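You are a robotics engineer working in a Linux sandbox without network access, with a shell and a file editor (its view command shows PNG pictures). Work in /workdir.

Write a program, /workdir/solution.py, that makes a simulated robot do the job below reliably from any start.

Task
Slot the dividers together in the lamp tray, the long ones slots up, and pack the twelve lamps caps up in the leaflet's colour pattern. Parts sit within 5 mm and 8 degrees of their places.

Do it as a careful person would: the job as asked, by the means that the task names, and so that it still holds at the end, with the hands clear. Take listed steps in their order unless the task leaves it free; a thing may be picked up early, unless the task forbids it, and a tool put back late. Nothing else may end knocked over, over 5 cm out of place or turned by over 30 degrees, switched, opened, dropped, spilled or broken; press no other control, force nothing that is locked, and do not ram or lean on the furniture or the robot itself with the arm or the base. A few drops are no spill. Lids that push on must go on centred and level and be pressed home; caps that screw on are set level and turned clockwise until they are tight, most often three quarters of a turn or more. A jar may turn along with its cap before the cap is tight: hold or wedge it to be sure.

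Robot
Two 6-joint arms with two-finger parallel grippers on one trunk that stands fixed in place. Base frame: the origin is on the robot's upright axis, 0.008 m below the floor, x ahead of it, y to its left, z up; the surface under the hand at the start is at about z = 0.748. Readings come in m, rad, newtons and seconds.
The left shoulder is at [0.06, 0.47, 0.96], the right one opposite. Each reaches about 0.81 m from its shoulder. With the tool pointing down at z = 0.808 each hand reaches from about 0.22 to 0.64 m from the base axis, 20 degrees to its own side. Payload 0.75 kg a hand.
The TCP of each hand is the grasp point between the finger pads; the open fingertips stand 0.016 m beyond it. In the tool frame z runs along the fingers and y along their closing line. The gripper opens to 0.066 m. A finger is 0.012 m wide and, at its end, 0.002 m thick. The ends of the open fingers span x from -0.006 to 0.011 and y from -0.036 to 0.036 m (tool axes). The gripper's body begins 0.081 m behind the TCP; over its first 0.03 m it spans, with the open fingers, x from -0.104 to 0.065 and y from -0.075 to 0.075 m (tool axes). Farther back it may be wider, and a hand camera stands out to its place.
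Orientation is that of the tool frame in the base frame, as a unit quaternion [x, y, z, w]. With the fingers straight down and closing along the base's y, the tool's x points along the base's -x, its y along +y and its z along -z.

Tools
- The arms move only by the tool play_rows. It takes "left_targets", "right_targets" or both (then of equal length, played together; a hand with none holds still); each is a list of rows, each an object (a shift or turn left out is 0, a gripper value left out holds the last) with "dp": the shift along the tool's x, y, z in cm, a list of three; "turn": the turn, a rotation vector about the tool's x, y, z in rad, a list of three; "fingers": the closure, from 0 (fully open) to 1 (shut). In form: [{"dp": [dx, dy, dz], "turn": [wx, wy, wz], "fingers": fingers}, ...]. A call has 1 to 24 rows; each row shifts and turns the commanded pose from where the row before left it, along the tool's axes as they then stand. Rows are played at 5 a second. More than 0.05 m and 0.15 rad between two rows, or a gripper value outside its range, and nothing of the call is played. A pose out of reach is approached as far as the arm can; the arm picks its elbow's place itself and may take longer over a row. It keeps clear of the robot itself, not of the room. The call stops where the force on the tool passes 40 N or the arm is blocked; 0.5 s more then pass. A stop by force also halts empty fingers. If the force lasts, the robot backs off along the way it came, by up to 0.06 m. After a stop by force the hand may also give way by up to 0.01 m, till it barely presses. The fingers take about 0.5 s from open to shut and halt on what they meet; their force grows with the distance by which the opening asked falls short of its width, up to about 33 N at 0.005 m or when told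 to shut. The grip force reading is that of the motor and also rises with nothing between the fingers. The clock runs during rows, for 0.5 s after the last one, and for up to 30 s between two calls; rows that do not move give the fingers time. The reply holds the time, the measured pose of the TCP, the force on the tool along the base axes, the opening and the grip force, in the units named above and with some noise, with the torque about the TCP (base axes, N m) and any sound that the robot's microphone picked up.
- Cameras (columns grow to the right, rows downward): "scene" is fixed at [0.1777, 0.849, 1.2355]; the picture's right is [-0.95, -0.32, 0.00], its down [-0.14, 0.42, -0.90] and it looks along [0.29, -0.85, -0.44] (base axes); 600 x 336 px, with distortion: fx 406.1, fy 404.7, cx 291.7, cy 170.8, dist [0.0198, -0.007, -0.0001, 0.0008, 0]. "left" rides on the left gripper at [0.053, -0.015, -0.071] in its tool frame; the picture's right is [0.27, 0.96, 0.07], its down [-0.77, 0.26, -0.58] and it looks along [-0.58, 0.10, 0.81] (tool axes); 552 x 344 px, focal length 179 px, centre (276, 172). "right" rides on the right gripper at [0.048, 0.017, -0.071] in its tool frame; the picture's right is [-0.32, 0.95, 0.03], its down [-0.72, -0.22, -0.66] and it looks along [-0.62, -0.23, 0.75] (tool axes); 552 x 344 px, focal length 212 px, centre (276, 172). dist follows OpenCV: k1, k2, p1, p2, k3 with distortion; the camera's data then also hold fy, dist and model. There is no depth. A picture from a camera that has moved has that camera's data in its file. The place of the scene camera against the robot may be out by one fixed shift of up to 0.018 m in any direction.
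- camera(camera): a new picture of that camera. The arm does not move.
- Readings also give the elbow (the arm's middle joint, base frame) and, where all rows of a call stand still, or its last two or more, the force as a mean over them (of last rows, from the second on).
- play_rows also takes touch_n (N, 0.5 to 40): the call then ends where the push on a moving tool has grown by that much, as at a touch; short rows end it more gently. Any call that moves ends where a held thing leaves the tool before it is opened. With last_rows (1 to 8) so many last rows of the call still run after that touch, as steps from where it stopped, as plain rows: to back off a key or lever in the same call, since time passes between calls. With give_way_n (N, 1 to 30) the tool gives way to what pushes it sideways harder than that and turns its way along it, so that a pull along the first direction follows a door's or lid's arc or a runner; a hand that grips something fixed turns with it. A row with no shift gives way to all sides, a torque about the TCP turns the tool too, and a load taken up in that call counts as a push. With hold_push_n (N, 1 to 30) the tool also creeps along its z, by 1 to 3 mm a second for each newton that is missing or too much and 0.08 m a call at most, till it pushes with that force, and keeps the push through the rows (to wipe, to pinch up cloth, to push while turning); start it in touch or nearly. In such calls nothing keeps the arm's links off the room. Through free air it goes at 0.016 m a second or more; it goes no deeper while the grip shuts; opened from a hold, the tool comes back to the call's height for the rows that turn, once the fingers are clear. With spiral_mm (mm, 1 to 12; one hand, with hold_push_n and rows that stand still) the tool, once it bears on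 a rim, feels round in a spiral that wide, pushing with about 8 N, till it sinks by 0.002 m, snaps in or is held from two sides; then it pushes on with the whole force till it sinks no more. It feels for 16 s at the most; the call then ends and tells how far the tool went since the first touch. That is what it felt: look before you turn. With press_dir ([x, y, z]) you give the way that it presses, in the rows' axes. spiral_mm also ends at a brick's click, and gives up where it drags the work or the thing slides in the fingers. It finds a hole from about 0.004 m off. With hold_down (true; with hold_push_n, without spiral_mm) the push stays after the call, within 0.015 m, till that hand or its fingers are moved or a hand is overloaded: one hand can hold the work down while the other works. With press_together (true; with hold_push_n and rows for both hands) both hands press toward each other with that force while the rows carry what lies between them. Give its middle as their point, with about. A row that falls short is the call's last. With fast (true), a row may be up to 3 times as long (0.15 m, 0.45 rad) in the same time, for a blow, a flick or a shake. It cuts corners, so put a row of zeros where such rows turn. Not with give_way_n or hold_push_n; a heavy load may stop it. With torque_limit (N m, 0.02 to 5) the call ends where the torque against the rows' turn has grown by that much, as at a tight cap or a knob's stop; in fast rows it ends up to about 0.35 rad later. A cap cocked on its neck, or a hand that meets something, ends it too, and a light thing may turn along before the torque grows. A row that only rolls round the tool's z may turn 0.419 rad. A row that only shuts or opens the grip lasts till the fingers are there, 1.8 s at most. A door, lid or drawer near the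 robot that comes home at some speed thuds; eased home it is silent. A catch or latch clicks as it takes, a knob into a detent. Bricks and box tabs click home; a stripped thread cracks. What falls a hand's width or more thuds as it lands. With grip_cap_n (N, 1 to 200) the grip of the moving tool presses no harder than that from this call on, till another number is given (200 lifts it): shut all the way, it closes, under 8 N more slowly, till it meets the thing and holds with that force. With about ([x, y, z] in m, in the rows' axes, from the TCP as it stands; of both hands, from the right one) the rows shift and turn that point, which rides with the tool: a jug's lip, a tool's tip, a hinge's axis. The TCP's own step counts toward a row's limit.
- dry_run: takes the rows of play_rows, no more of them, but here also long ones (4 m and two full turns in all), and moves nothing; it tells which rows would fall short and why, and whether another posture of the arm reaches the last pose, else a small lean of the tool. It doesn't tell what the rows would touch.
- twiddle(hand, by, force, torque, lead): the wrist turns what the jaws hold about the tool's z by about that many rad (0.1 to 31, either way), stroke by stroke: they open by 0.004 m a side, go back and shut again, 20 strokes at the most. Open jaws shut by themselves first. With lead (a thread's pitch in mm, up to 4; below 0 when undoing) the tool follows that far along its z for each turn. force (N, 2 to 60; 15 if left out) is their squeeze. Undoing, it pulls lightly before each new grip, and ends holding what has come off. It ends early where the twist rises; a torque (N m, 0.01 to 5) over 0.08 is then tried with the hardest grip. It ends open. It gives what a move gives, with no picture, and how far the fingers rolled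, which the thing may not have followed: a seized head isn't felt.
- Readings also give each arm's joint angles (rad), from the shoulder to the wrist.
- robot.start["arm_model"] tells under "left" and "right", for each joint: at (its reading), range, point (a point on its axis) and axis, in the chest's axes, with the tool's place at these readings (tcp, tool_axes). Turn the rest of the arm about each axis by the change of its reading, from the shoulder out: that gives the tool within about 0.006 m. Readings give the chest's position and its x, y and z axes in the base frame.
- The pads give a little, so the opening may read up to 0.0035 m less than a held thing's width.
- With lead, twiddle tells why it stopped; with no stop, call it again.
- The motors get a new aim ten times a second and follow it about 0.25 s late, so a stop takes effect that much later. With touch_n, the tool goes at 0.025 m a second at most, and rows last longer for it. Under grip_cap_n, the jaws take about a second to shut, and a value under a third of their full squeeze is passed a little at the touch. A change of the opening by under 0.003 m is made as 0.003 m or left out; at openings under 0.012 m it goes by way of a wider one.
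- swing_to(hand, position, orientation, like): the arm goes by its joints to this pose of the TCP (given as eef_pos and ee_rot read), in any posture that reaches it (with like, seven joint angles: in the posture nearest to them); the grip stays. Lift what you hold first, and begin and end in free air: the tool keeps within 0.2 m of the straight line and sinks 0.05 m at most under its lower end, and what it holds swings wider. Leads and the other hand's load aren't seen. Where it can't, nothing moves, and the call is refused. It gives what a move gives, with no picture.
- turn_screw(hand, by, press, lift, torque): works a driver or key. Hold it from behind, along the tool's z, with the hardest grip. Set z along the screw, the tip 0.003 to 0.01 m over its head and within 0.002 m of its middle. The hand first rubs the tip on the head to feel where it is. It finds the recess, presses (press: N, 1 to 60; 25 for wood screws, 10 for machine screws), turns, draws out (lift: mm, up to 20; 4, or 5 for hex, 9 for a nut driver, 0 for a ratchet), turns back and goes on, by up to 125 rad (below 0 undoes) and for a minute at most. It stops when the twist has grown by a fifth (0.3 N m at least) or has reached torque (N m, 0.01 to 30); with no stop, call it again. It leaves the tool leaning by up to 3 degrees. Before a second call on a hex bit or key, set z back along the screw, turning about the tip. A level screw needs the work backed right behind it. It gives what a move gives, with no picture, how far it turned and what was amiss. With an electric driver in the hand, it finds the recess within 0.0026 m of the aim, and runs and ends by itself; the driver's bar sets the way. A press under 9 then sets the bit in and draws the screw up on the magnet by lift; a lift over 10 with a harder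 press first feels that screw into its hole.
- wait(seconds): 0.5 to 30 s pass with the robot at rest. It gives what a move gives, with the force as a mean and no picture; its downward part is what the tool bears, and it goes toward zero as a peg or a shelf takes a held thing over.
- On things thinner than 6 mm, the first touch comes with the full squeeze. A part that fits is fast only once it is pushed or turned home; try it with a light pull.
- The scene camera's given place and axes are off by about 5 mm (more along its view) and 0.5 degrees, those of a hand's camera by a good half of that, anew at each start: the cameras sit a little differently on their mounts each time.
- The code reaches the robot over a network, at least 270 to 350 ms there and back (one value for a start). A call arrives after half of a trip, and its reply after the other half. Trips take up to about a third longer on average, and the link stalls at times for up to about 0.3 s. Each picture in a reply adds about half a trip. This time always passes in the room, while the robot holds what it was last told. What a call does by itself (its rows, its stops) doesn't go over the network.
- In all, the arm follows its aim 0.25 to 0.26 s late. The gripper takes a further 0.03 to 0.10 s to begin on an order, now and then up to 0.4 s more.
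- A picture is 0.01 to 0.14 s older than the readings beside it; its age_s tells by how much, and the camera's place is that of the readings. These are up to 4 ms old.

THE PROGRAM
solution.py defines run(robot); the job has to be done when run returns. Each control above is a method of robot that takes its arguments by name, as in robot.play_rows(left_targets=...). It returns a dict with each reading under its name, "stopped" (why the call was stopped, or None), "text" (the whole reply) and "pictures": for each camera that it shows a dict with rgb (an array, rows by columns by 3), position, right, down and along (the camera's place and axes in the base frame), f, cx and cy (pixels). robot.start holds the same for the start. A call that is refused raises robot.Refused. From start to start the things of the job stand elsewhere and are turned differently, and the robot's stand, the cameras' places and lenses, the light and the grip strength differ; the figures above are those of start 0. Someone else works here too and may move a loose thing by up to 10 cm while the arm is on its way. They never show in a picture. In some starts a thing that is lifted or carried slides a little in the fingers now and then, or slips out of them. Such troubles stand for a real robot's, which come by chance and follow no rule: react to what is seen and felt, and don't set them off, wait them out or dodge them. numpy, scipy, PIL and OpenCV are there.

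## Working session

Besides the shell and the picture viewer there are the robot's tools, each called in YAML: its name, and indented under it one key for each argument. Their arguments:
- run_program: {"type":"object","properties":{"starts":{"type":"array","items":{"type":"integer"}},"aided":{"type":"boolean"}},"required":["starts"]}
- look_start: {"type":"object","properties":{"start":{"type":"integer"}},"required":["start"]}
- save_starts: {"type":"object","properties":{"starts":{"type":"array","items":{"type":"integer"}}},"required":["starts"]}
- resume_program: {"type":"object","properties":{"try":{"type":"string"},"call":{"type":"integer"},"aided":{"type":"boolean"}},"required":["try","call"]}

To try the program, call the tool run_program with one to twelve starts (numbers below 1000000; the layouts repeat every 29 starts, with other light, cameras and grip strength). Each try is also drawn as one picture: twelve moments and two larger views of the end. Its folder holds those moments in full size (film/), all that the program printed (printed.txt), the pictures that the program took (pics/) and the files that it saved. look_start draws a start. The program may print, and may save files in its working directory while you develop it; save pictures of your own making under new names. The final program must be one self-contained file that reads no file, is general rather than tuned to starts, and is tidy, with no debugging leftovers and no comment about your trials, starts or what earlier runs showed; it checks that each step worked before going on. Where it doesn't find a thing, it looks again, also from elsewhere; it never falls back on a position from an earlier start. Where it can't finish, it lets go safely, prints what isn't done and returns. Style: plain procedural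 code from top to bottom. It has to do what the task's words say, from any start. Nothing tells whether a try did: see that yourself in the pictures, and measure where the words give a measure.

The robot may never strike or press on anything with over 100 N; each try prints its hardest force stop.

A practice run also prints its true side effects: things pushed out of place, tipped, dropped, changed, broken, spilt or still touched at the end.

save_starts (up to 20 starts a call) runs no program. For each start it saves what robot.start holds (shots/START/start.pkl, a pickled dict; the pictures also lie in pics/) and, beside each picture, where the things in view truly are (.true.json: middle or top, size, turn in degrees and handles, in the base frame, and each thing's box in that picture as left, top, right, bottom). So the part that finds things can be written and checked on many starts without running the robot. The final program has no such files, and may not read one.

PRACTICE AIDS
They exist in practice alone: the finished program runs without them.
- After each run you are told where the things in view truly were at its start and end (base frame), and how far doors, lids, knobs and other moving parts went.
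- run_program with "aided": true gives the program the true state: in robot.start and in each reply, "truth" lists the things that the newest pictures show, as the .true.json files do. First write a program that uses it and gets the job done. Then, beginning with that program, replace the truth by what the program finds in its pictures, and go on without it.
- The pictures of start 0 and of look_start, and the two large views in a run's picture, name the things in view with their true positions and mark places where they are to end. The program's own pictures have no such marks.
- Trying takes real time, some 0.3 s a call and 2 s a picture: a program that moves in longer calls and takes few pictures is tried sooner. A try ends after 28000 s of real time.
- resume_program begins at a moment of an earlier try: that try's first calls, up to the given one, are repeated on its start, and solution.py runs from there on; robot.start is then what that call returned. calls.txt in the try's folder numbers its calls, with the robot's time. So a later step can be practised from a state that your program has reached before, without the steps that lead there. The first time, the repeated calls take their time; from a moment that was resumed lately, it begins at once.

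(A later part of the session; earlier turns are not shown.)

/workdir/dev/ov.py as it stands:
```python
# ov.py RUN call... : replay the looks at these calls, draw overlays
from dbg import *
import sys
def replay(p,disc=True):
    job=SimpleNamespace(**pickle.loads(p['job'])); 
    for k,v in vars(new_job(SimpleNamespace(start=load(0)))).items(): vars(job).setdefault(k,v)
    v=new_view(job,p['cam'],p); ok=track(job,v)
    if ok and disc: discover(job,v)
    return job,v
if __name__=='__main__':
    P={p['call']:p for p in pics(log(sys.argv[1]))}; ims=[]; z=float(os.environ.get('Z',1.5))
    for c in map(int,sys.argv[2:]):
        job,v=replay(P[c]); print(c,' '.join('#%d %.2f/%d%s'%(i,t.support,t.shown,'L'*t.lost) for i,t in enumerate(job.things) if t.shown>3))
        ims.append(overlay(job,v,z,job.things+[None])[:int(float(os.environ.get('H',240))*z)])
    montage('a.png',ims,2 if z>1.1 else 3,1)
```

```bash
cd /workdir/dev; wc -l src/*.py x_log.py ov.py common.py; cat src/10_head.py src/20_models.py src/30_filter.py
```

```text
   175 src/10_head.py
   150 src/20_models.py
   125 src/30_filter.py
   390 src/40_track.py
   121 src/50_room.py
   176 src/55_motion.py
   149 src/60_find.py
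    60 src/65_leaflet.py
   296 src/70_plan.py
   102 src/80_look.py
   161 src/85_steps.py
    56 src/90_main.py
    59 x_log.py
    15 ov.py
    31 common.py
  2066 total
"""Slot the dividers together in the lamp tray and pack the lamps in the leaflet's pattern.

The hand cameras fit edge models of the tray, dividers, lamps and fingers. One Kalman filter holds
the poses of all things, their common scale, the table's height and the errors of both arms.
Grips are chosen by reach and clearance, and every step is checked in a new picture.
"""
from itertools import islice, product
from types import SimpleNamespace

import cv2
import numpy as np
from scipy import ndimage
from scipy.spatial.transform import Rotation

MM = 0.001
X, Y, Z = np.eye(3)
HANDS = ("left", "right")
OTHER = {"left": "right", "right": "left"}
SIDE = {"left": 1, "right": -1}
COLOURS = ("red", "yellow", "blue")
KINDS = ("tray",) + 2 * ("long",) + 3 * ("short",) + 12 * ("lamp",)

# The robot.
UPPER_ARM = np.array([0.05955, 0.0, 0.3])
FOREARM = 0.3
WRIST_TO_TCP = 0.1998
JOINT_SIGNS = {"left": np.array([-1, 1, 1, -1, 1, -1]), "right": np.ones(6)}
STRETCH = 0.6  # the farthest that the wrist is taken from the shoulder
JOINT_LOW = np.array([-1.9, -1.2, 0.4, -2.2, 0.2, -2.9])
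JOINT_HIGH = np.array([1.9, 1.195, 2.8, 2.2, 2.1, 2.9])
LEAD = 0.001 * np.array([[-3, -90, -14, -3, -7, -3], [3, -5, 4, 3, 5, 3]])  # friction lag, backward and forward
FULL_OPENING = 0.066
FINGER_SECTIONS = MM * np.array([  # z, least x, greatest x, thickness
    [17, -2, 8.5, 2], [-32, -20, 18, 23], [-44, -25, 27, 25], [-55, -28, 29, 26], [-63, -25, 23, 26],
    [-80, -25, 23, 26]])
HAND_BOXES = MM * np.array([  # rail, camera, bracket, motors
    [[-38, -77, -105], [20, 77, -81]], [[42, -30, -111], [68, 30, -64]], [[-114, -28, -138], [-38, 28, -95]],
    [[-35, -38, -225], [30, 38, -105]]])
TRUNK = np.array([[[-0.2, -0.7, 0], [0.176, 0.7, 0.85]]] + [  # where the robot lets no hand go
    [[-0.2, y - 0.11, 0], [x, y + 0.11, z]] for y in (-0.47, 0.47) for x, z in ((0.2, 0.85), (0.16, 0.95))])
PAD = MM * np.array([3, 0, 8])  # the middle of the pads in the tool frame

# The parts at scale 1. Their origin is the middle of the underside, x runs along their length.
TRAY = MM * np.array([110.5, 80.55, 49.7])  # half length, half width, height
TRAY_INSIDE = MM * np.array([102.85, 76.7, 3.8])  # half length, half width, floor
PITCH = 52.2 * MM
CELLS = np.array([[column - 1.5, 1 - row] for row in range(3) for column in range(4)])  # in pitches
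HALF_LENGTH = {"long": 105.8 * MM, "short": 75.7 * MM}
DIVIDER_HEIGHT = 55.8 * MM
HALF_CARD = 2.0 * MM
HALF_SLOT = 2.67 * MM
LAMP_BODY = MM * np.array([[16, 0], [20.4, 1.8], [21.8, 5.1], [22, 28], [21.8, 48.6], [20.9, 53.4], [19.6, 56.2],
                           [16.3, 58.1]])  # radius, height
LAMP_NECK = MM * np.array([[16.7, 58.1], [13.3, 78]])
LAMP_CAP = MM * np.array([[13, 78], [13, 95.5], [6, 104], [2.6, 104.8]])
LAMP_RADIUS = 22 * MM
LAMP_HEIGHT = 105 * MM

# The filter's state: scale, table height, then per arm its blocks, then six values per thing.
SCALE, TABLE = 0, 1
BLOCKS = {hand: {name: slice(first + a, first + b) for name, a, b in (
    ("base", 0, 6), ("joints", 6, 12), ("mount", 12, 18), ("shake", 18, 24), ("bloom", 24, 26))}
    for hand, first in zip(HANDS, (2, 28))}
ARM_DOUBT = np.r_[[0.008] * 3, [0.008] * 3, [0.015] * 3, [0.05] * 3, [0.004] * 3, [0.006] * 3,
                  [0.0003] * 3, [0.0012] * 3, 0.15, 0.15]


# ---------------------------------------------------------------- poses and the arms' kinematics

def rigid(shift=(0, 0, 0), turn=(0, 0, 0)):
    pose = np.eye(4)
    pose[:3, :3] = cv2.Rodrigues(np.array(turn, float))[0]
    pose[:3, 3] = shift
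    return pose


def inverse(pose):
    back = np.eye(4)
    back[:3, :3] = pose[:3, :3].T
    back[:3, 3] = -pose[:3, 3] @ pose[:3, :3]
    return back


def apply(pose, points):
    return points @ pose[:3, :3].T + pose[:3, 3]


def nudged(pose, step):
    return pose @ rigid(step[:3], step[3:])


def shifted(pose, shift):
    moved = pose.copy()
    moved[:3, 3] += shift
    return moved


def step_between(start, end):
    """The shift and turn that lead from one pose to another, along the axes of the first."""
    change = inverse(start) @ end
    return np.r_[change[:3, 3], Rotation.from_matrix(change[:3, :3]).as_rotvec()]


def norm(vectors):
    return np.sqrt(np.square(vectors).sum(-1))


def unit(vectors):
    return vectors / (norm(vectors)[..., None] + 1e-12)


def adjoint(pose):
    """Maps a small step along a pose's own axes to the same motion about the world's origin."""
    axes = pose[:3, :3]
    return np.block([[axes, np.cross(pose[:3, 3], axes.T).T], [np.zeros((3, 3)), axes]])


def arm_frames(joints):
    """The frames of the six joints and of the tool, seen from the shoulder."""
    frames, frame = [], np.eye(4)
    for link, axis, angle in zip((0 * Z, 0 * Z, UPPER_ARM, FOREARM * Z, 0 * Z, 0 * Z), (Z, Y, Y, Z, Y, Z), joints):
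        frame = frame @ rigid(link, axis * angle)
        frames.append(frame)
    return frames + [frame @ rigid(WRIST_TO_TCP * Z)]


def arm_joints(tool):
    """The joint angles, elbow up, for a tool pose seen from the shoulder. Too far gives a stretched arm."""
    wrist = tool[:3, 3] - WRIST_TO_TCP * tool[:3, 2]
    upper, crank = norm(UPPER_ARM), np.arctan2(UPPER_ARM[0], UPPER_ARM[2])
    bend = np.arccos(np.clip((wrist @ wrist - upper ** 2 - FOREARM ** 2) / (2 * upper * FOREARM), -1, 1))
    waist = np.arctan2(wrist[1], wrist[0])
    lean = np.arctan2(norm(wrist[:2]), wrist[2]) - np.arctan2(FOREARM * np.sin(bend), upper + FOREARM * np.cos(bend))
    rest = (rigid(turn=waist * Z) @ rigid(turn=(lean + bend) * Y))[:3, :3].T @ tool[:3, :3]
    return np.array([waist, lean - crank, bend + crank, np.arctan2(rest[1, 2], rest[0, 2]),
                     np.arccos(np.clip(rest[2, 2], -1, 1)), np.arctan2(rest[2, 1], -rest[2, 0])])


def shoulder_pose(job, hand):
    return nudged(rigid(job.shoulder[hand]), job.state[BLOCKS[hand]["base"]])


def read_pose(job, hand):
    return rigid(job.reading[hand + "_eef_pos"], Rotation.from_quat(job.reading[hand + "_ee_rot"]).as_rotvec())


def read_joints(job, hand):
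    return np.delete(job.reading[hand + "_joint angles"], 2) * JOINT_SIGNS[hand]


def true_frames(job, hand, joints):
    """Where the joints and the tool truly are when the motors read these angles."""
    shoulder = shoulder_pose(job, hand)
    return [shoulder @ frame for frame in arm_frames(joints + job.state[BLOCKS[hand]["joints"]])]


def tool_pose(job, hand):
    """Where the tool truly is now."""
    joints = read_joints(job, hand)
    rounding = inverse(shifted(arm_frames(joints)[-1], job.shoulder[hand])) @ job.read[hand]
    return nudged(true_frames(job, hand, joints)[-1] @ rounding, job.state[BLOCKS[hand]["shake"]])


def motor_joints(job, hand, tool):
    """The motor angles that truly bring the tool to this pose."""
    tool = nudged(tool, -job.state[BLOCKS[hand]["shake"]])
    return arm_joints(inverse(shoulder_pose(job, hand)) @ tool) - job.state[BLOCKS[hand]["joints"]]


def joint_margin(joints):
    return min((joints - JOINT_LOW).min(), (JOINT_HIGH - joints).min())


def reaches(job, hand, tool):
    return joint_margin(motor_joints(job, hand, tool)) >= 0
# ---------------------------------------------------------------- shapes of the things

BRIGHT, EITHER = 0, -1  # Kinds of edge. Kinds 1 to 3 are the rims of the three colours.


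def crease(start, end, first, second, hollow=False, lit=False):
    """Points along a straight edge between two faces with these normals. Lit: the first is the brighter one."""
    start, end = np.array(start, float), np.array(end, float)
    count = max(2, int(norm(end - start) / (1.5 * MM)))
    points = start + np.arange(1, count)[:, None] / count * (end - start)
    return np.c_[points, np.tile(np.r_[(end - start) / count, first, second, hollow, lit], (count - 1, 1))]


def tray_creases():
    length, width, height = TRAY
    inner_x, inner_y, floor = TRAY_INSIDE
    mouths = [-inner_y] + [side * PITCH / 2 + rim * 5.5 * MM for side in (-1, 1) for rim in (-1, 1)] + [inner_y]
    edges = []
    for a in (-1, 1):
        edges += [crease([-length, a * width, height], [length, a * width, height], Z, a * Y),
                  crease([a * length, -width, height], [a * length, width, height], Z, a * X)]
        for level, hollow in ((height, False), (floor, True)):
            edges.append(crease([-inner_x, a * inner_y, level], [inner_x, a * inner_y, level], Z, -a * Y, hollow))
            edges += [crease([a * inner_x, low, level], [a * inner_x, high, level], Z, -a * X, hollow)
                      for low, high in zip(mouths[::2], mouths[1::2])]
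        for side, rim in product((-1, 1), (-1, 1)):
            y = side * PITCH / 2 + rim * HALF_SLOT
            edges.append(crease([a * inner_x, y, 8 * MM], [a * inner_x, y, 42 * MM], -a * X, -rim * Y, lit=True))
    return np.vstack(edges)


def divider_outline(kind):
    """The divider's outline as (x, z) corners, anticlockwise."""
    half, height = HALF_LENGTH[kind], DIVIDER_HEIGHT
    notch = np.array([[-6 * MM, 0], [-HALF_SLOT, 5 * MM], [-HALF_SLOT, height / 2]])
    notch = np.vstack([notch, notch[::-1] * [-1, 1]])
    below = [notch + [x * PITCH, 0] for x in (-0.5, 0.5)] if kind == "short" else []
    above = [[x * PITCH, height] - notch for x in (1, 0, -1)] if kind == "long" else []
    end = np.array([[half - 3 * MM, 0], [half, 6 * MM], [half, height]])
    return np.vstack(below + [end] + above + [end[::-1] * [-1, 1]])


def divider_creases(kind):
    corners = np.insert(divider_outline(kind), 1, 0, axis=1)
    edges = []
    for a in (-1, 1):
        edges += [crease(start + a * HALF_CARD * Y, end + a * HALF_CARD * Y, unit(np.cross(Y, end - start)), a * Y)
                  for start, end in zip(corners, np.roll(corners, -1, axis=0))]
        tip = np.array([a * HALF_LENGTH[kind], 0, DIVIDER_HEIGHT])
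        edges.append(crease(tip - HALF_CARD * Y, tip + HALF_CARD * Y, Z, a * X))
    return np.vstack(edges)


def rings(profile, count=60):
    """The points of a body of revolution, ring by ring."""
    angles = np.arange(count) * 2 * np.pi / count
    return np.vstack([np.c_[r * np.cos(angles), r * np.sin(angles), np.full(count, z)] for r, z in profile])


def solid_boxes(kind):
    """The tray's walls or a divider as boxes: least and greatest corner."""
    if kind != "tray":
        return np.array([[[-HALF_LENGTH[kind], -HALF_CARD, 0], [HALF_LENGTH[kind], HALF_CARD, DIVIDER_HEIGHT]]])
    (x, y, z), (inner_x, inner_y, _) = TRAY, TRAY_INSIDE
    return np.array([[[-x, inner_y, 0], [x, y, z]], [[-x, -y, 0], [x, -inner_y, z]],
                     [[inner_x, -y, 0], [x, y, z]], [[-x, -y, 0], [-inner_x, y, z]]])


CREASES = {"tray": tray_creases(), "long": divider_creases("long"), "short": divider_creases("short")}
BOXES = {kind: solid_boxes(kind) for kind in CREASES}
LAMP_RINGS = [rings(profile) for profile in (LAMP_BODY, LAMP_NECK, LAMP_CAP)]


def card_edges(kind, eye, up):
    """The edges of a cardboard part that show from this eye: point, tangent, bright side, kind.

    The light comes from above, so of two faces the one that looks more upward is the brighter.
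    """
    table = CREASES[kind]
    points, first, second = table[:, :3], table[:, 6:9], table[:, 9:12]
    hollow, lit = table[:, 12] > 0, table[:, 13] > 0
    view = unit(eye - points)
    facing = np.c_[(first * view).sum(1), (second * view).sum(1)]
    light = np.where(facing > 0.05, np.c_[first @ up + lit, second @ up], -9.0)
    both = facing.min(1) > 0.05
    clear = light.max(1) - np.where(both, light.min(1), 0) > 0.6
    toward = np.where((light.argmax(1) == 0)[:, None], second, first) * np.where(hollow, 1, -1)[:, None]
    shown = np.where(hollow, both, np.where(lit, facing[:, 0], facing.max(1)) > 0.1) & (clear | ~both)
    return np.c_[table[:, :6], toward, np.where(clear, BRIGHT, EITHER)][shown]


def lamp_edges(colour, eye):
    """The outlines of a lamp's body, neck and cap and the rings between them, as seen from this eye."""
    ahead = unit(LAMP_HEIGHT / 2 * Z - eye)
    across = np.linalg.svd(ahead[None])[2][1:]
    kind = 1 + COLOURS.index(colour)
    edges = []
    for points, part_kind in zip(LAMP_RINGS, (kind, EITHER, EITHER)):
        rays = points - eye
        flat = rays @ across.T / np.maximum(rays @ ahead, MM)[:, None]
        hull = points[cv2.convexHull(np.float32(flat * 1000), returnPoints=False)[:, 0]]
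        hull = np.vstack([hull, hull[:1]])
        walked = np.r_[0, np.cumsum(norm(np.diff(hull, axis=0)))]
        line = np.column_stack([np.interp(np.linspace(0, walked[-1], 141), walked, column) for column in hull.T])
        middle = (line[1:] + line[:-1]) / 2
        outline = np.c_[middle, np.diff(line, axis=0), points.mean(0) - middle, np.full(140, part_kind)]
        joined = np.abs(middle[:, 2:] - LAMP_NECK[:, 1]).min(1) < 0.5 * MM
        edges.append(outline[~joined])
    for ring, ring_kind in zip(np.split(LAMP_RINGS[1], 2), (kind, EITHER)):
        outward = unit(ring * [1, 1, 0])
        rim = np.c_[ring, np.roll(ring, -1, axis=0) - ring, 0.15 * outward - Z, np.full(len(ring), ring_kind)]
        edges.append(rim[(unit(eye - ring) * (outward + 0.1 * Z)).sum(1) > 0.1])
    return np.vstack(edges)


def finger_edges(opening, eye):
    """The straight stretches of the fingers' outline, in the tool frame."""
    edges = []
    for side in (-1, 1):
        stretches = [([8.3, 2.3, 15], [15.75, 18.6, -22], [0.3, 1, 0.5])]
        if opening > 0.02 and eye[1] * side < opening / 2 - 0.008:
            stretches += [([-2.6, 0.4, 15], [-22.2, 5.75, -40], [-0.3, -1, 0]),
                          ([-0.5, 0.2, 16.8], [7.5, 0.5, 17.5], [0, 0, 1])]
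        for start, end, outward in stretches:
            start, end = (MM * np.array([start, end]) + opening / 2 * Y) * [1, side, 1]
            edges.append(crease(start, end, np.multiply(outward, [1, side, 1]), 0 * Z)[:, :10])
    return np.vstack(edges)


def behind_boxes(boxes, eye, points, margin):
    """Which points these boxes, grown by a margin, hide from the eye."""
    rays = points - eye + 1e-9
    a, b = (boxes[:, :1] - margin - eye) / rays, (boxes[:, 1:] + margin - eye) / rays
    enter, leave = np.minimum(a, b).max(2), np.maximum(a, b).min(2)
    return ((enter < leave) & (enter < 1) & (leave > 0)).any(0)


def hidden_by(kind, eye, points, own):
    """Which points a thing hides from the eye, all in the thing's frame at scale 1. Own: they lie on it."""
    if kind in BOXES:
        return behind_boxes(BOXES[kind], eye, points, -0.3 * MM if own else 1.2 * MM)
    rays = points - eye + 1e-9
    hidden = np.zeros(len(points), bool)
    for radius, low, high in MM * np.array([[23, 0, 56], [16, 58.5, 77], [14.2, 78.5, 102]]):
        a, b = (low - eye[2]) / rays[:, 2], (high - eye[2]) / rays[:, 2]
        enter, leave = np.clip(np.minimum(a, b), 0, 1), np.clip(np.maximum(a, b), 0, 1)
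        closest = np.clip(-(rays[:, :2] @ eye[:2]) / np.square(rays[:, :2]).sum(1), enter, leave)
        itself = own & (points[:, 2] > low - 0.6 * MM) & (points[:, 2] < high + 3.1 * MM)
        hidden |= (enter < leave) & (norm(eye[:2] + closest[:, None] * rays[:, :2]) < radius) & ~itself
    return hidden
# ---------------------------------------------------------------- what is known of the scene

def new_job(robot):
    """All that the program knows. Every thing starts as lost."""
    start = robot.start
    doubt = np.r_[0.06, 0.012, ARM_DOUBT, ARM_DOUBT]
    things = [SimpleNamespace(kind=kind, colour=None, carrier="table", local=np.eye(4), lost=True, sightings=0,
                              misses=0, support=0.0, shown=0.0, block=slice(first, first + 6))
              for kind, first in zip(KINDS, len(doubt) + 6 * np.arange(len(KINDS)))]
    doubt = np.r_[doubt, np.full(6 * len(things), MM)]
    job = SimpleNamespace(robot=robot, reading=start, read={}, aim={}, shoulder={}, mount={}, adrift=set(HANDS),
                          lead={hand: LEAD.copy() for hand in HANDS}, random=np.random.default_rng(0),
                          state=np.r_[1.0, 0.742, np.zeros(len(doubt) - 2)], doubt=np.diag(doubt ** 2),
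                          things=things, tray=things[0], fixtures=[], leaflet=None, pattern=None, ground=None,
                          racks=[], target=None, failed=[], searches=0)
    for hand in HANDS:
        model = start["arm_model"][hand]
        job.shoulder[hand] = np.add(start["chest position"], model["point"][1])
        turn = Rotation.from_matrix(np.transpose(model["tool_axes"])).as_rotvec()
        job.read[hand] = rigid(start[hand + "_eef_pos"], turn)
        job.aim[hand] = read_joints(job, hand)
        job.mount[hand] = inverse(job.read[hand]) @ given_camera(start["pictures"][hand])
    return job


def given_camera(picture):
    axes = np.column_stack([picture["right"], picture["down"], picture["along"]])
    return rigid(picture["position"], Rotation.from_matrix(axes).as_rotvec())


def mount_pose(job, hand):
    return nudged(np.eye(4), job.state[BLOCKS[hand]["mount"]]) @ job.mount[hand]


def carrier_pose(job, carrier):
    """The pose of what a thing rests on or is held by: the table, the tray or a hand."""
    if carrier == "table":
        return rigid(job.state[TABLE] * Z)
    return pose_of(job, job.tray) if carrier == "tray" else tool_pose(job, carrier)


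def pose_of(job, thing):
    return carrier_pose(job, thing.carrier) @ thing.local


def carrier_motion(job, carrier):
    """How a carrier moves with each value of the state."""
    if carrier == "tray":
        return thing_motion(job, job.tray)
    motion = np.zeros((6, len(job.state)))
    if carrier == "table":
        motion[2, TABLE] = 1
        return motion
    frames = true_frames(job, carrier, read_joints(job, carrier))
    motion[:, BLOCKS[carrier]["base"]] = adjoint(shoulder_pose(job, carrier))
    motion[:, BLOCKS[carrier]["joints"]] = np.column_stack(
        [adjoint(frame)[:, axis] for frame, axis in zip(frames, (5, 4, 4, 5, 4, 5))])
    motion[:, BLOCKS[carrier]["shake"]] = adjoint(frames[-1])
    return motion


def thing_motion(job, thing):
    motion = carrier_motion(job, thing.carrier)
    motion[:, thing.block] = adjoint(pose_of(job, thing))
    return motion


def forget(job, block, spread):
    """Starts a block of the state afresh. The columns of spread are its independent likely errors."""
    job.state[block] = job.doubt[block, :] = job.doubt[:, block] = 0
    loosen(job, block, spread)


def loosen(job, block, spread):
    job.doubt[block, block] += spread @ spread.T + 1e-10 * np.eye(len(spread))


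def sliding(shift, turn, lift=0.0, tip=0.0):
    """The spread of a pose that is free to slide and turn on its underside."""
    return np.diag([shift, shift, lift, tip, tip, turn])


def slipping(thing, shift, turn):
    """The spread of a held thing that is free to slide and turn between the pads."""
    across = 0.4 if thing.kind == "lamp" else 0.1
    spread = np.diag([shift, 0.1 * shift, shift, across * turn, turn, across * turn])
    return adjoint(inverse(thing.local) @ rigid(PAD)) @ spread


def rest_on(job, thing, carrier, spread, pose=None):
    """Notes that a thing now goes with this carrier."""
    pose = pose_of(job, thing) if pose is None else pose
    thing.local = inverse(carrier_pose(job, carrier)) @ pose
    thing.carrier, thing.lost, thing.misses = carrier, False, 0
    forget(job, thing.block, spread)


def correct(job, change):
    job.state += change
    for thing in job.things:
        thing.local = nudged(thing.local, job.state[thing.block])
        job.state[thing.block] = 0


def snapshot(job):
    return job.state.copy(), job.doubt.copy(), [dict(vars(thing)) for thing in job.things]


def restore(job, saved):
    job.state, job.doubt = saved[0].copy(), saved[1].copy()
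    for thing, values in zip(job.things, saved[2]):
        vars(thing).update(values)


def middle_of(job, thing):
    height = {"lamp": LAMP_HEIGHT, "tray": TRAY[2]}.get(thing.kind, DIVIDER_HEIGHT)
    return apply(pose_of(job, thing), height / 2 * job.state[SCALE] * Z)


def present(job, *kinds):
    return [thing for thing in job.things if not thing.lost and (not kinds or thing.kind in kinds)]


def held_by(job, hand):
    return next((thing for thing in present(job) if thing.carrier == hand), None)
```

```bash
cd /workdir/dev; cat src/40_track.py src/50_room.py
```

```text
# ---------------------------------------------------------------- fitting the shapes to a picture

PLAIN = 12  # so many marks of a thing have to show for a verdict on it
SUPPORTED = 0.6  # and this share of them has to lie on edges
TABLE_GRID = np.array(list(product(np.arange(0.24, 0.66, 0.015), np.arange(-0.51, 0.52, 0.015))))


def new_view(job, hand, picture):
    """A hand camera's picture with the channels in which edges are sought."""
    job.read[hand] = given_camera(picture) @ inverse(job.mount[hand])
    rgb = np.float32(picture["rgb"])
    smooth = cv2.GaussianBlur(rgb, (0, 0), 0.6)
    red, green, blue = smooth.transpose(2, 0, 1)
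    weights = np.float32([0.35, 0.5, 0.15])
    light = cv2.GaussianBlur(255 * (rgb / 255) ** 2.2 @ weights, (0, 0), 0.6)
    view = SimpleNamespace(
        hand=hand, rgb=smooth, grey=smooth @ weights, focal=picture["f"], size=np.array(rgb.shape[1::-1]),
        centre=np.array([picture["cx"], picture["cy"]]) - 0.5, opening=job.reading[hand + "_opening"],
        squeezing=job.reading[hand + "_finger_force"] > 1, screens=arm_solids(job, OTHER[hand]) + job.fixtures[:1],
        channels=np.dstack([light, red - np.maximum(green, blue), np.minimum(red, green) - blue,
                            blue - (red + green) / 2]))
    view.colours = np.clip(view.channels[..., 1:] / (view.grey[..., None] + 8) * 5 - 1.7, 0, 1)
    place_view(job, view)
    pixels, depths = project(view, np.insert(TABLE_GRID, 2, job.state[TABLE], axis=1))
    greys = values_at(view.grey, pixels)[in_picture(view, pixels, depths) & (values_at(view.fingers, pixels) == 0)]
    view.card = 1.75 * np.percentile(np.r_[greys, [80] * 10], 40)  # Cardboard that faces up is brighter than this.
    return view


def place_view(job, view):
    """Brings the view's pose and its mask of the fingers up to date with the state."""
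    tool = tool_pose(job, view.hand)
    view.pose = tool @ mount_pose(job, view.hand)
    mask = np.zeros(view.grey.shape, np.uint8)
    for side in (-1, 1):
        corners = np.array([[[x, side * (view.opening / 2 + y), z] for x in (low, high) for y in (0, thickness)]
                            for z, low, high, thickness in FINGER_SECTIONS])
        pixels = np.int32(np.round(project(view, apply(tool, corners))[0]))
        for near, far in zip(pixels, pixels[1:]):
            cv2.fillConvexPoly(mask, cv2.convexHull(np.vstack([near, far])), 1)
    view.fingers = cv2.dilate(mask, np.ones((7, 7)))


def project(view, points):
    """The pixels and depths of points in the world."""
    local = (points - view.pose[:3, 3]) @ view.pose[:3, :3]
    return local[..., :2] / np.maximum(local[..., 2:], MM) * view.focal + view.centre, local[..., 2]


def rays_of(view, pixels):
    flat = (np.asarray(pixels, float) - view.centre) / view.focal
    return unit(np.insert(flat, 2, 1, axis=-1) @ view.pose[:3, :3].T)


def on_level(view, pixels, height):
    """Where the rays of these pixels come down to a height."""
    rays = rays_of(view, pixels)
    return view.pose[:3, 3] + rays * (height - view.pose[2, 3]) / np.minimum(rays[..., 2:], -0.01)


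def values_at(image, pixels, outside=0):
    grid = np.float32(pixels).reshape(len(pixels), -1, 2)
    smooth = cv2.INTER_NEAREST if image.dtype == np.uint8 else cv2.INTER_CUBIC
    values = cv2.remap(image, grid, None, smooth, borderValue=outside)
    return values.reshape(pixels.shape[:-1] + image.shape[2:])


def in_picture(view, pixels, depths):
    return (depths > 0.02) & (pixels > 4).all(-1) & (pixels < view.size - 5).all(-1)


def edge_marks(view, edges, pose, scale):
    """Marks some pixels apart along the edges in the picture: point, pixel, normal, kind."""
    points = apply(pose, edges[:, :3] * scale)
    pixels, depths = project(view, points)
    along = 10 * (project(view, points + 0.1 * edges[:, 3:6] @ pose[:3, :3].T)[0] - pixels)
    toward = project(view, points + MM * unit(edges[:, 6:9]) @ pose[:3, :3].T)[0] - pixels
    normals = unit(along[:, ::-1] * [1, -1])
    normals *= np.where((normals * toward).sum(1) < 0, -1, 1)[:, None]
    shown = in_picture(view, pixels, depths)
    spaced = np.diff(np.floor(np.cumsum(norm(along) * shown) / 3), prepend=0) > 0
    return np.c_[points, pixels, normals, edges[:, 9]][shown & spaced]


def unhidden(job, view, points, owner=None):
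    """Which points show in the view: not behind the fingers, the other arm, the leaflet or a thing."""
    pixels, depths = project(view, points)
    shown = in_picture(view, pixels, depths)
    if not shown.any():
        return shown
    shown &= values_at(view.fingers, pixels, 1) == 0
    eye, scale = view.pose[:3, 3], job.state[SCALE]
    for screen in view.screens:
        shown &= ~behind_boxes(screen.boxes, apply(screen.back, eye), apply(screen.back, points), 3 * MM)
    carriers = {carrier: carrier_pose(job, carrier) for carrier in {thing.carrier for thing in present(job)}}
    for thing in present(job):
        back = inverse(carriers[thing.carrier] @ thing.local)
        shown &= ~hidden_by(thing.kind, apply(back, eye) / scale, apply(back, points) / scale, thing is owner)
    return shown


def thing_marks(job, view, thing):
    pose, scale = pose_of(job, thing), job.state[SCALE]
    eye = apply(inverse(pose), view.pose[:3, 3]) / scale
    edges = lamp_edges(thing.colour, eye) if thing.kind == "lamp" else card_edges(thing.kind, eye, pose[2, :3])
    marks = edge_marks(view, edges[norm(edges[:, :3] - eye) > 0.05], pose, scale)
    if len(marks) and thing.carrier in HANDS:  # A bright edge doesn't show against other cardboard.
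        inside, outside = (values_at(view.grey, marks[:, 3:5] + side * marks[:, 5:7]) for side in (1.5, -1.5))
        marks = marks[(marks[:, 7] != BRIGHT) | (outside < np.maximum(0.93 * inside, view.card))]
    return marks[unhidden(job, view, marks[:, :3], thing)]


def finger_marks(job, view):
    edges = finger_edges(view.opening, mount_pose(job, view.hand)[:3, 3])
    return edge_marks(view, edges, tool_pose(job, view.hand), 1.0)


def edge_peaks(view, marks, reach, masked=True):
    """Along each mark's normal, at half-pixel steps: where an edge of its kind peaks, and how clearly."""
    steps = np.arange(-reach - 1, reach + 1.1, 0.5)
    normals, kinds = marks[:, None, 5:7], marks[:, 7].astype(int)
    pixels = marks[:, None, 3:5] + steps[:, None] * normals
    tangents = normals[..., ::-1] * [1, -1]
    profiles = sum(values_at(view.channels, pixels + k * tangents) for k in (-1, 0, 1)) / 3
    level = np.where(kinds[:, None] > 0, 0.1 * values_at(view.grey, pixels) + 3, 0.17 * profiles[..., 0] + 1.7)
    profiles = profiles[np.arange(len(marks)), :, np.maximum(kinds, 0)]
    slopes = profiles[:, 2:] - profiles[:, :-2]
    slopes[kinds == EITHER] = np.abs(slopes[kinds == EITHER])
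    before, here, after = slopes[:, :-2], slopes[:, 1:-1], slopes[:, 2:]
    usable = (pixels[:, 2:-2] > 3).all(-1) & (pixels[:, 2:-2] < view.size - 4).all(-1)
    if masked:
        usable &= values_at(view.fingers, pixels[:, 2:-2], 1) == 0
    clearness = np.clip(here / np.maximum(level[:, 2:-2], 1) - 0.3, 0, 1) * (usable & (here > before) & (here >= after))
    fine = 0.25 * np.clip((before - after) / np.minimum(before - 2 * here + after, -1e-6), -1, 1)
    return steps[2:-2] + fine, clearness


def nearest_edges(view, marks, reach, masked=True):
    offsets, clearness = edge_peaks(view, marks, reach, masked)
    best = np.arange(len(marks)), np.argmax(clearness * np.exp(-np.square(offsets / reach)), axis=1)
    return offsets[best], clearness[best]


def mark_trust(marks):
    return np.where(marks[:, 7] == EITHER, 0.3, 1.0)


def support_of(view, marks, least=0.1):
    """The share of the marks that lie on an edge of their kind."""
    if len(marks) == 0:
        return 0.0
    offsets, clearness = nearest_edges(view, marks, 2)
    tolerance = np.maximum(0.6 * MM * view.focal / norm(marks[:, :3] - view.pose[:3, 3]), 1)
    return np.average((np.abs(offsets) < tolerance) & (clearness > least), weights=mark_trust(marks))


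def mark_slopes(view, marks):
    """By how many pixels each mark moves along its normal for a small motion about the world's origin."""
    local = (marks[:, :3] - view.pose[:3, 3]) @ view.pose[:3, :3]
    normals = marks[:, 5:7]
    slopes = view.focal / local[:, 2:] * np.c_[normals, -(normals * local[:, :2]).sum(1) / local[:, 2]]
    slopes = slopes @ view.pose[:3, :3].T
    return np.c_[slopes, np.cross(marks[:, :3], slopes)]


def state_slopes(job, view, thing, marks):
    """By how many pixels each mark of a thing (None: the fingers) moves with each value of the state."""
    blocks = BLOCKS[view.hand]
    motion = np.zeros((6, len(job.state)))
    if thing is not None:
        motion = thing_motion(job, thing) - carrier_motion(job, view.hand)
    motion[:, blocks["mount"]] -= adjoint(tool_pose(job, view.hand))
    moving = mark_slopes(view, marks)
    slopes = moving @ motion
    if thing is not None:
        slopes[:, SCALE] = (moving[:, :3] * (marks[:, :3] - pose_of(job, thing)[:3, 3])).sum(1) / job.state[SCALE]
    slopes[:, blocks["bloom"]] = -1.0 * np.c_[marks[:, 7] == BRIGHT, marks[:, 7] > 0]
    return slopes


def best_draw(job, view, marks, slopes, masked=True):
    """Searches, coarse to fine, for the unit-normal draw whose motion lays the most marks on edges."""
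    width = np.percentile(norm(slopes), 80)
    reach = int(np.clip(3.5 * width, 4, 60))
    clearness = edge_peaks(view, marks, reach, masked)[1] * mark_trust(marks)[:, None]
    count, rows = slopes.shape[1], np.arange(len(marks))[:, None]
    draws = np.vstack([np.zeros(count), 1.2 * job.random.normal(size=(300 * count, count))])
    blur = np.clip(width / 3, 0.9, 6)
    while True:
        lags = np.arange(-int(5 * blur), int(5 * blur) + 1) / 2
        gain = np.exp(ndimage.grey_dilation(np.log(clearness + 1e-4), structure=-0.5 * (lags[None] / blur) ** 2))
        gain[:, [0, -1]] = 0
        columns = np.clip(np.round(2 * (slopes @ draws.T + reach)).astype(int), 0, 4 * reach)
        best = draws[np.argsort(0.7 * np.square(draws).sum(1) - gain[rows, columns].sum(0))[:20]]
        if blur < 1:
            return best[0]
        scatter = np.linalg.cholesky(np.linalg.inv(4 * np.eye(count) + 3 * slopes.T @ slopes / len(marks) / blur ** 2))
        draws = np.vstack([best, np.repeat(best, 6 * count, axis=0)])
        draws[20:] += job.random.normal(size=draws[20:].shape) @ scatter.T
        blur *= 0.72


def robust_fit(slopes, offsets, weights, tolerance, pull):
    """Least squares with a unit prior centred on pull, in which stray marks count for little."""
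    draw = np.zeros(slopes.shape[1])
    for _ in range(4):
        trusted = weights / (1 + np.square((offsets - slopes @ draw) / tolerance))
        information = np.eye(len(draw)) + slopes.T @ (slopes * trusted[:, None])
        draw = np.linalg.solve(information, slopes.T @ (trusted * offsets) + pull)
    return draw, information


def end_support(job, view, divider):
    """How well the picture bears out that a divider's top edge runs up to its ends and no farther."""
    pose, scale, least = pose_of(job, divider), job.state[SCALE], 1.0
    for end, (near, far) in product((-1, 1), ((-3, -18), (4, 18), (18, 36))):
        tip = np.array([end * HALF_LENGTH[divider.kind], 0, DIVIDER_HEIGHT])
        edges = [crease(corner + end * near * MM * X, corner + end * far * MM * X, unit(tip - corner), 0 * Z)[:, :10]
                 for corner in (tip - HALF_CARD * Y, tip + HALF_CARD * Y)]
        marks = edge_marks(view, np.vstack(edges), pose, scale)
        marks = marks[unhidden(job, view, marks[:, :3], divider)]
        if len(marks) >= 3:
            least = min(least, 1 - support_of(view, marks, 0.95) if near > 0 else support_of(view, marks))
    return least


def rate(job, view, thing):
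    """Notes how much of a thing should show in the view, and how well the picture bears that out."""
    marks = thing_marks(job, view, thing)
    thing.support, thing.shown = support_of(view, marks), mark_trust(marks).sum()
    rims = marks[marks[:, 7] > 0]
    if len(rims):
        tint = values_at(view.colours, rims[:, 3:5] + 3 * rims[:, 5:7])[:, COLOURS.index(thing.colour)]
        thing.support *= min(1, 0.3 + 2 * tint.mean())
    elif thing.kind == "lamp":
        thing.shown = min(thing.shown, PLAIN - 1)
    elif thing.kind in HALF_LENGTH and thing.carrier == "table" and len(marks):
        thing.support = min(thing.support, 0.3 + end_support(job, view, thing))
    bright = marks[marks[:, 7] == BRIGHT]
    if len(bright) and thing.carrier == "table":
        lit = values_at(view.grey, bright[:, 3:5] + bright[:, 5:7]) > view.card
        thing.support *= min(1, 0.45 + 1.5 * lit.mean())


def is_seen(thing):
    """Whether the last view showed the thing plainly where it is thought to be."""
    return not thing.lost and thing.shown >= PLAIN and thing.support >= SUPPORTED


def pull_in(job, view, things):
    """While the camera's pose is uncertain by pixels, searches widely for it. None stands for the fingers."""
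    groups = [(thing, finger_marks(job, view) if thing is None else thing_marks(job, view, thing)) for thing in things]
    groups = [(thing, marks) for thing, marks in groups if len(marks)]
    total = sum(len(marks) for _, marks in groups)
    change = np.zeros(len(job.state))
    if total >= 30:
        root = np.linalg.cholesky(job.doubt)
        stride = 1 + total // 400
        marks = np.vstack([marks for _, marks in groups])[::stride]
        slopes = np.vstack([state_slopes(job, view, *group) for group in groups])[::stride] @ root
        sizes, ways = np.linalg.eigh(slopes.T @ slopes / len(marks) + np.eye(len(root)))
        ways = ways.T[sizes > 1.36][-7:]
        if len(ways):
            change = root @ ways.T @ best_draw(job, view, marks, slopes @ ways.T, things[0] is not None)
            correct(job, change)
            place_view(job, view)
    return change


def absorb(job, view, things, change):
    """The filter's update with these things' edges. Change: what the search has moved the state by."""
    root = np.linalg.cholesky(job.doubt)
    moved = np.linalg.solve(root, change)
    information = np.eye(len(root))
    bloom = BLOCKS[view.hand]["bloom"]
    for reach in (4, 2.5, 1.5):
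        rows = []
        for thing in things:
            marks = finger_marks(job, view) if thing is None else thing_marks(job, view, thing)
            if len(marks):
                slopes = state_slopes(job, view, thing, marks)
                offsets, clearness = nearest_edges(view, marks, reach, thing is not None)
                weights = clearness * mark_trust(marks) * (0.1 if thing is None else 1.0)
                rows.append(np.c_[offsets - slopes[:, bloom] @ job.state[bloom], weights, slopes @ root])
        if rows:
            rows = np.vstack(rows)
            draw, information = robust_fit(rows[:, 2:], rows[:, 0], rows[:, 1], reach / 3, -moved)
            moved += draw
            correct(job, root @ draw)
            place_view(job, view)
    half = np.linalg.solve(np.linalg.cholesky(information), root.T)
    job.doubt = half.T @ half


def fit(job, view, things):
    absorb(job, view, things, pull_in(job, view, things))


def trial(job, view, thing, pose, carrier, spread, sighted=False):
    """Fits a thing afresh from a pose. Gives the support and the resulting state, and leaves the state as it was.

    Sighted: the pose comes from this view, so it tells where the thing is in the picture and not on the table.
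    """
    before = snapshot(job)
    rest_on(job, thing, carrier, spread, pose)
    if sighted:
        thing.sightings = 0
        loosen(job, thing.block, np.vstack([0.1 * pose[:2, :3].T, np.zeros((3, 2))]))
        middle = middle_of(job, thing)
        pixel, depth = project(view, middle)
        slopes = state_slopes(job, view, thing, np.c_[[np.r_[middle, pixel]] * 2, np.eye(2), [EITHER] * 2])
        gain = job.doubt @ slopes.T
        job.doubt -= gain @ np.linalg.solve(slopes @ gain + np.eye(2) * (7 * MM * view.focal / depth) ** 2, gain.T)
    fit(job, view, [thing] + [other for other in present(job) if thing is job.tray and other.carrier == "tray"])
    rate(job, view, thing)
    result = thing.support * (thing.shown >= PLAIN), snapshot(job)
    restore(job, before)
    place_view(job, view)
    return result


def adopt(job, view, trials, least):
    """Takes over the best of these trials if it has this much support."""
    best = 0, None
    for result in trials:
        best = max(best, result, key=lambda entry: entry[0])
        if best[0] > 0.88:
            break
    if best[0] >= least:
        restore(job, best[1])
        place_view(job, view)
    return best[0] >= least


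def follow_up(job, view, thing):
    """Seeks a thing that fits badly close to where it was."""
    if thing.carrier in HANDS:
        spreads = [slipping(thing, 3 * MM, 0.06), slipping(thing, 7 * MM, 0.25)]
    elif thing is job.tray:
        spreads = [sliding(3 * MM, 0.03), sliding(12 * MM, 0.1)]
    else:
        spreads = [sliding(4 * MM, 0.04, MM, 0.02), sliding(9 * MM, 0.1, 5 * MM, 0.1)]
    pose = pose_of(job, thing)
    adopt(job, view, (trial(job, view, thing, pose, thing.carrier, spread) for spread in spreads),
          max(SUPPORTED + 0.05, thing.support + 0.15))


def sight_doubt(job, view):
    """By how many pixels the uncertain pose of the camera moves the things that it should show."""
    doubts = []
    for thing in present(job):
        marks = thing_marks(job, view, thing)
        if len(marks) and thing.carrier not in HANDS:
            slopes = state_slopes(job, view, thing, marks)
            doubts.append(np.sqrt((slopes @ job.doubt * slopes).sum(1).mean()))
    return min(doubts, default=0.0)


def track(job, view):
    """Brings the state up to date with a view, follows things that were nudged and notes those that are gone.

    False where the view couldn't be matched to what is known.
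    """
    for hand in HANDS:
        forget(job, BLOCKS[hand]["shake"], np.diag(ARM_DOUBT[18:24]))
        loosen(job, BLOCKS[hand]["joints"], 1e-4 * np.eye(6))
    for thing in present(job):
        loosen(job, thing.block, slipping(thing, MM, 0.015) if thing.carrier in HANDS else sliding(0.2 * MM, 0.002))
    place_view(job, view)
    if not view.squeezing and view.opening > 2 * MM:
        fit(job, view, [None])
    before, unsure = snapshot(job), job.pattern is None and sight_doubt(job, view) > 1.5
    absorb(job, view, present(job), pull_in(job, view, [thing for thing in present(job) if thing.carrier not in HANDS]))
    for thing in present(job):
        rate(job, view, thing)
    if unsure and sum(thing.shown * (thing.support - 0.55) for thing in present(job)) < 8:
        restore(job, before)
        place_view(job, view)
        return False
    for thing in present(job):
        if thing.carrier == "tray":
            rate(job, view, thing)
        if thing.shown >= PLAIN and thing.support < 0.72 and not (thing.carrier == "tray" and job.tray.misses):
            follow_up(job, view, thing)
        if is_seen(thing):
            thing.sightings, thing.misses = thing.sightings + 1, 0
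        elif thing.shown >= 1.5 * PLAIN and thing.support < 0.4 and not (thing.carrier == "tray" and job.tray.misses):
            thing.misses += 1 if thing.support > 0.2 or thing.carrier == "tray" else 2
            thing.lost = thing.misses >= 2 and thing.carrier not in HANDS
    return True
# ---------------------------------------------------------------- clearance

ROOMY = 30 * MM  # More clearance than this isn't measured.


def shell_points(low, high, spacing):
    """Points on the surface of a box."""
    grid = np.array(list(product(*(np.linspace(a, b, 2 + int((b - a) / spacing)) for a, b in zip(low, high)))))
    return np.unique(grid[((grid == low) | (grid == high)).any(1)], axis=0)


def finger_points():
    points = []
    for z in MM * np.r_[17:-24:-4, -28:-81:-8]:
        low, high, thickness = (np.interp(-z, -FINGER_SECTIONS[:, 0], column) for column in FINGER_SECTIONS.T[1:])
        points.append(np.insert(shell_points([low, 0], [high, thickness], 12 * MM), 2, z, axis=1))
    return np.vstack(points)


FINGER_POINTS = finger_points()
BODY_POINTS = np.vstack([shell_points(low, high, 16 * MM) for low, high in HAND_BOXES])
SURFACES = {kind: np.vstack([shell_points(low, high, 10 * MM) for low, high in BOXES[kind]]) for kind in BOXES}
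SURFACES["lamp"] = rings(np.vstack([LAMP_BODY, LAMP_CAP]), 12)
LAMP_DISCS = MM * np.array([[[-22, 0], [22, 56]], [[-16.5, 56], [16.5, 78]], [[-13, 78], [13, 103]]])


def hand_points(opening):
    finger = FINGER_POINTS + opening / 2 * Y
    return np.vstack([BODY_POINTS, finger, finger * [1, -1, 1]])


def surface_points(job, kind, pose):
    return apply(pose, SURFACES[kind] * job.state[SCALE])


def moving_points(job, hand):
    """The hand as it is now and what it holds, in the tool frame."""
    load = held_by(job, hand)
    points = hand_points(job.reading[hand + "_opening"])
    return points if load is None else np.vstack([points, surface_points(job, load.kind, load.local)])


def solid(boxes, pose, owner=None):
    """An obstacle made of boxes, or of discs where they are given as radius and height."""
    low, high = boxes[:, 0].min(0)[[0, -2, -1]], boxes[:, 1].max(0)[[0, -2, -1]]
    corners = apply(pose, np.array(list(product(*zip(low, high)))))
    return SimpleNamespace(boxes=boxes, back=inverse(pose), owner=owner,
                           low=corners.min(0) - ROOMY, high=corners.max(0) + ROOMY)


def part_solid(job, kind, pose, owner=None):
    return solid(BOXES.get(kind, LAMP_DISCS) * job.state[SCALE], pose, owner)


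def hand_solid(tool, opening):
    fingers = []
    for z in MM * np.r_[9:-33:-8, -80]:
        low, high, thickness = (np.interp(min(-z, 55 * MM), -FINGER_SECTIONS[:, 0], column)
                                for column in FINGER_SECTIONS.T[1:])
        front = fingers[-1][0][2] if fingers else FINGER_SECTIONS[0, 0]
        fingers.append([[low, -opening / 2 - thickness, z], [high, opening / 2 + thickness, front]])
    return solid(np.vstack([HAND_BOXES, fingers]), tool)


def arm_solids(job, hand):
    frames = true_frames(job, hand, read_joints(job, hand))
    forearm = np.array([[[-0.04, -0.04, -0.03], [0.04, 0.04, FOREARM + 0.03]]])
    return [hand_solid(frames[-1], job.reading[hand + "_opening"]), solid(forearm, frames[2])]


def room_of(job, without=()):
    """The obstacles, the table first."""
    table = solid(np.array([[[0, -1.5, -0.5], [1.5, 1.5, 0]]]), carrier_pose(job, "table"))
    return [table, solid(TRUNK, rigid())] + job.fixtures + [
        part_solid(job, thing.kind, pose_of(job, thing), thing) for thing in present(job)
        if not any(thing is other for other in without)]


def distances(obstacle, points):
    local = apply(obstacle.back, points)
    if obstacle.boxes.shape[2] == 2:
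        local = np.c_[norm(local[:, :2]), local[:, 2]]
    beyond = np.maximum(obstacle.boxes[:, None, 0] - local, local - obstacle.boxes[:, None, 1])
    return (norm(np.maximum(beyond, 0)) + np.minimum(beyond.max(2), 0)).min(0)


def clearance(room, points):
    least, low, high = ROOMY, points.min(0), points.max(0)
    points = points[np.argsort(points[:, 2])]
    for obstacle in room:
        if (obstacle.low < high).all() and (obstacle.high > low).all():
            near = points[:np.searchsorted(points[:, 2], obstacle.high[2])]
            near = near[((near > obstacle.low) & (near < obstacle.high)).all(1)]
            least = distances(obstacle, near).min(initial=least)
    return least


def swept(poses, points):
    return np.vstack([apply(pose, points) for pose in poses])


def wrist_of(job, hand, tool):
    return tool[:3, 3] - WRIST_TO_TCP * tool[:3, 2] - job.shoulder[hand] - job.state[BLOCKS[hand]["base"]][:3]


def drawn_in(job, hand, tool, stretch=STRETCH):
    """The pose moved level toward the shoulder as far as the arm's length asks for."""
    wrist = wrist_of(job, hand, tool)
    excess = norm(wrist[:2]) - np.sqrt(max(stretch ** 2 - wrist[2] ** 2, 0.01))
    return shifted(tool, -max(excess, 0) * unit(wrist * [1, 1, 0]))


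def lift_needed(job, tool, points):
    """How far the tool has to rise for these of its points to pass over standing lamps."""
    return job.state[TABLE] + LAMP_HEIGHT * job.state[SCALE] + ROOMY - apply(tool, points)[:, 2].min()


def column_over(job, hand, tool, lift):
    """Poses from this one upward, as straight as the arm's length allows."""
    return [drawn_in(job, hand, shifted(tool, height * Z))
            for height in np.linspace(0, max(lift, 0), 1 + int(np.ceil(max(lift, 0) / 0.025)))]
```

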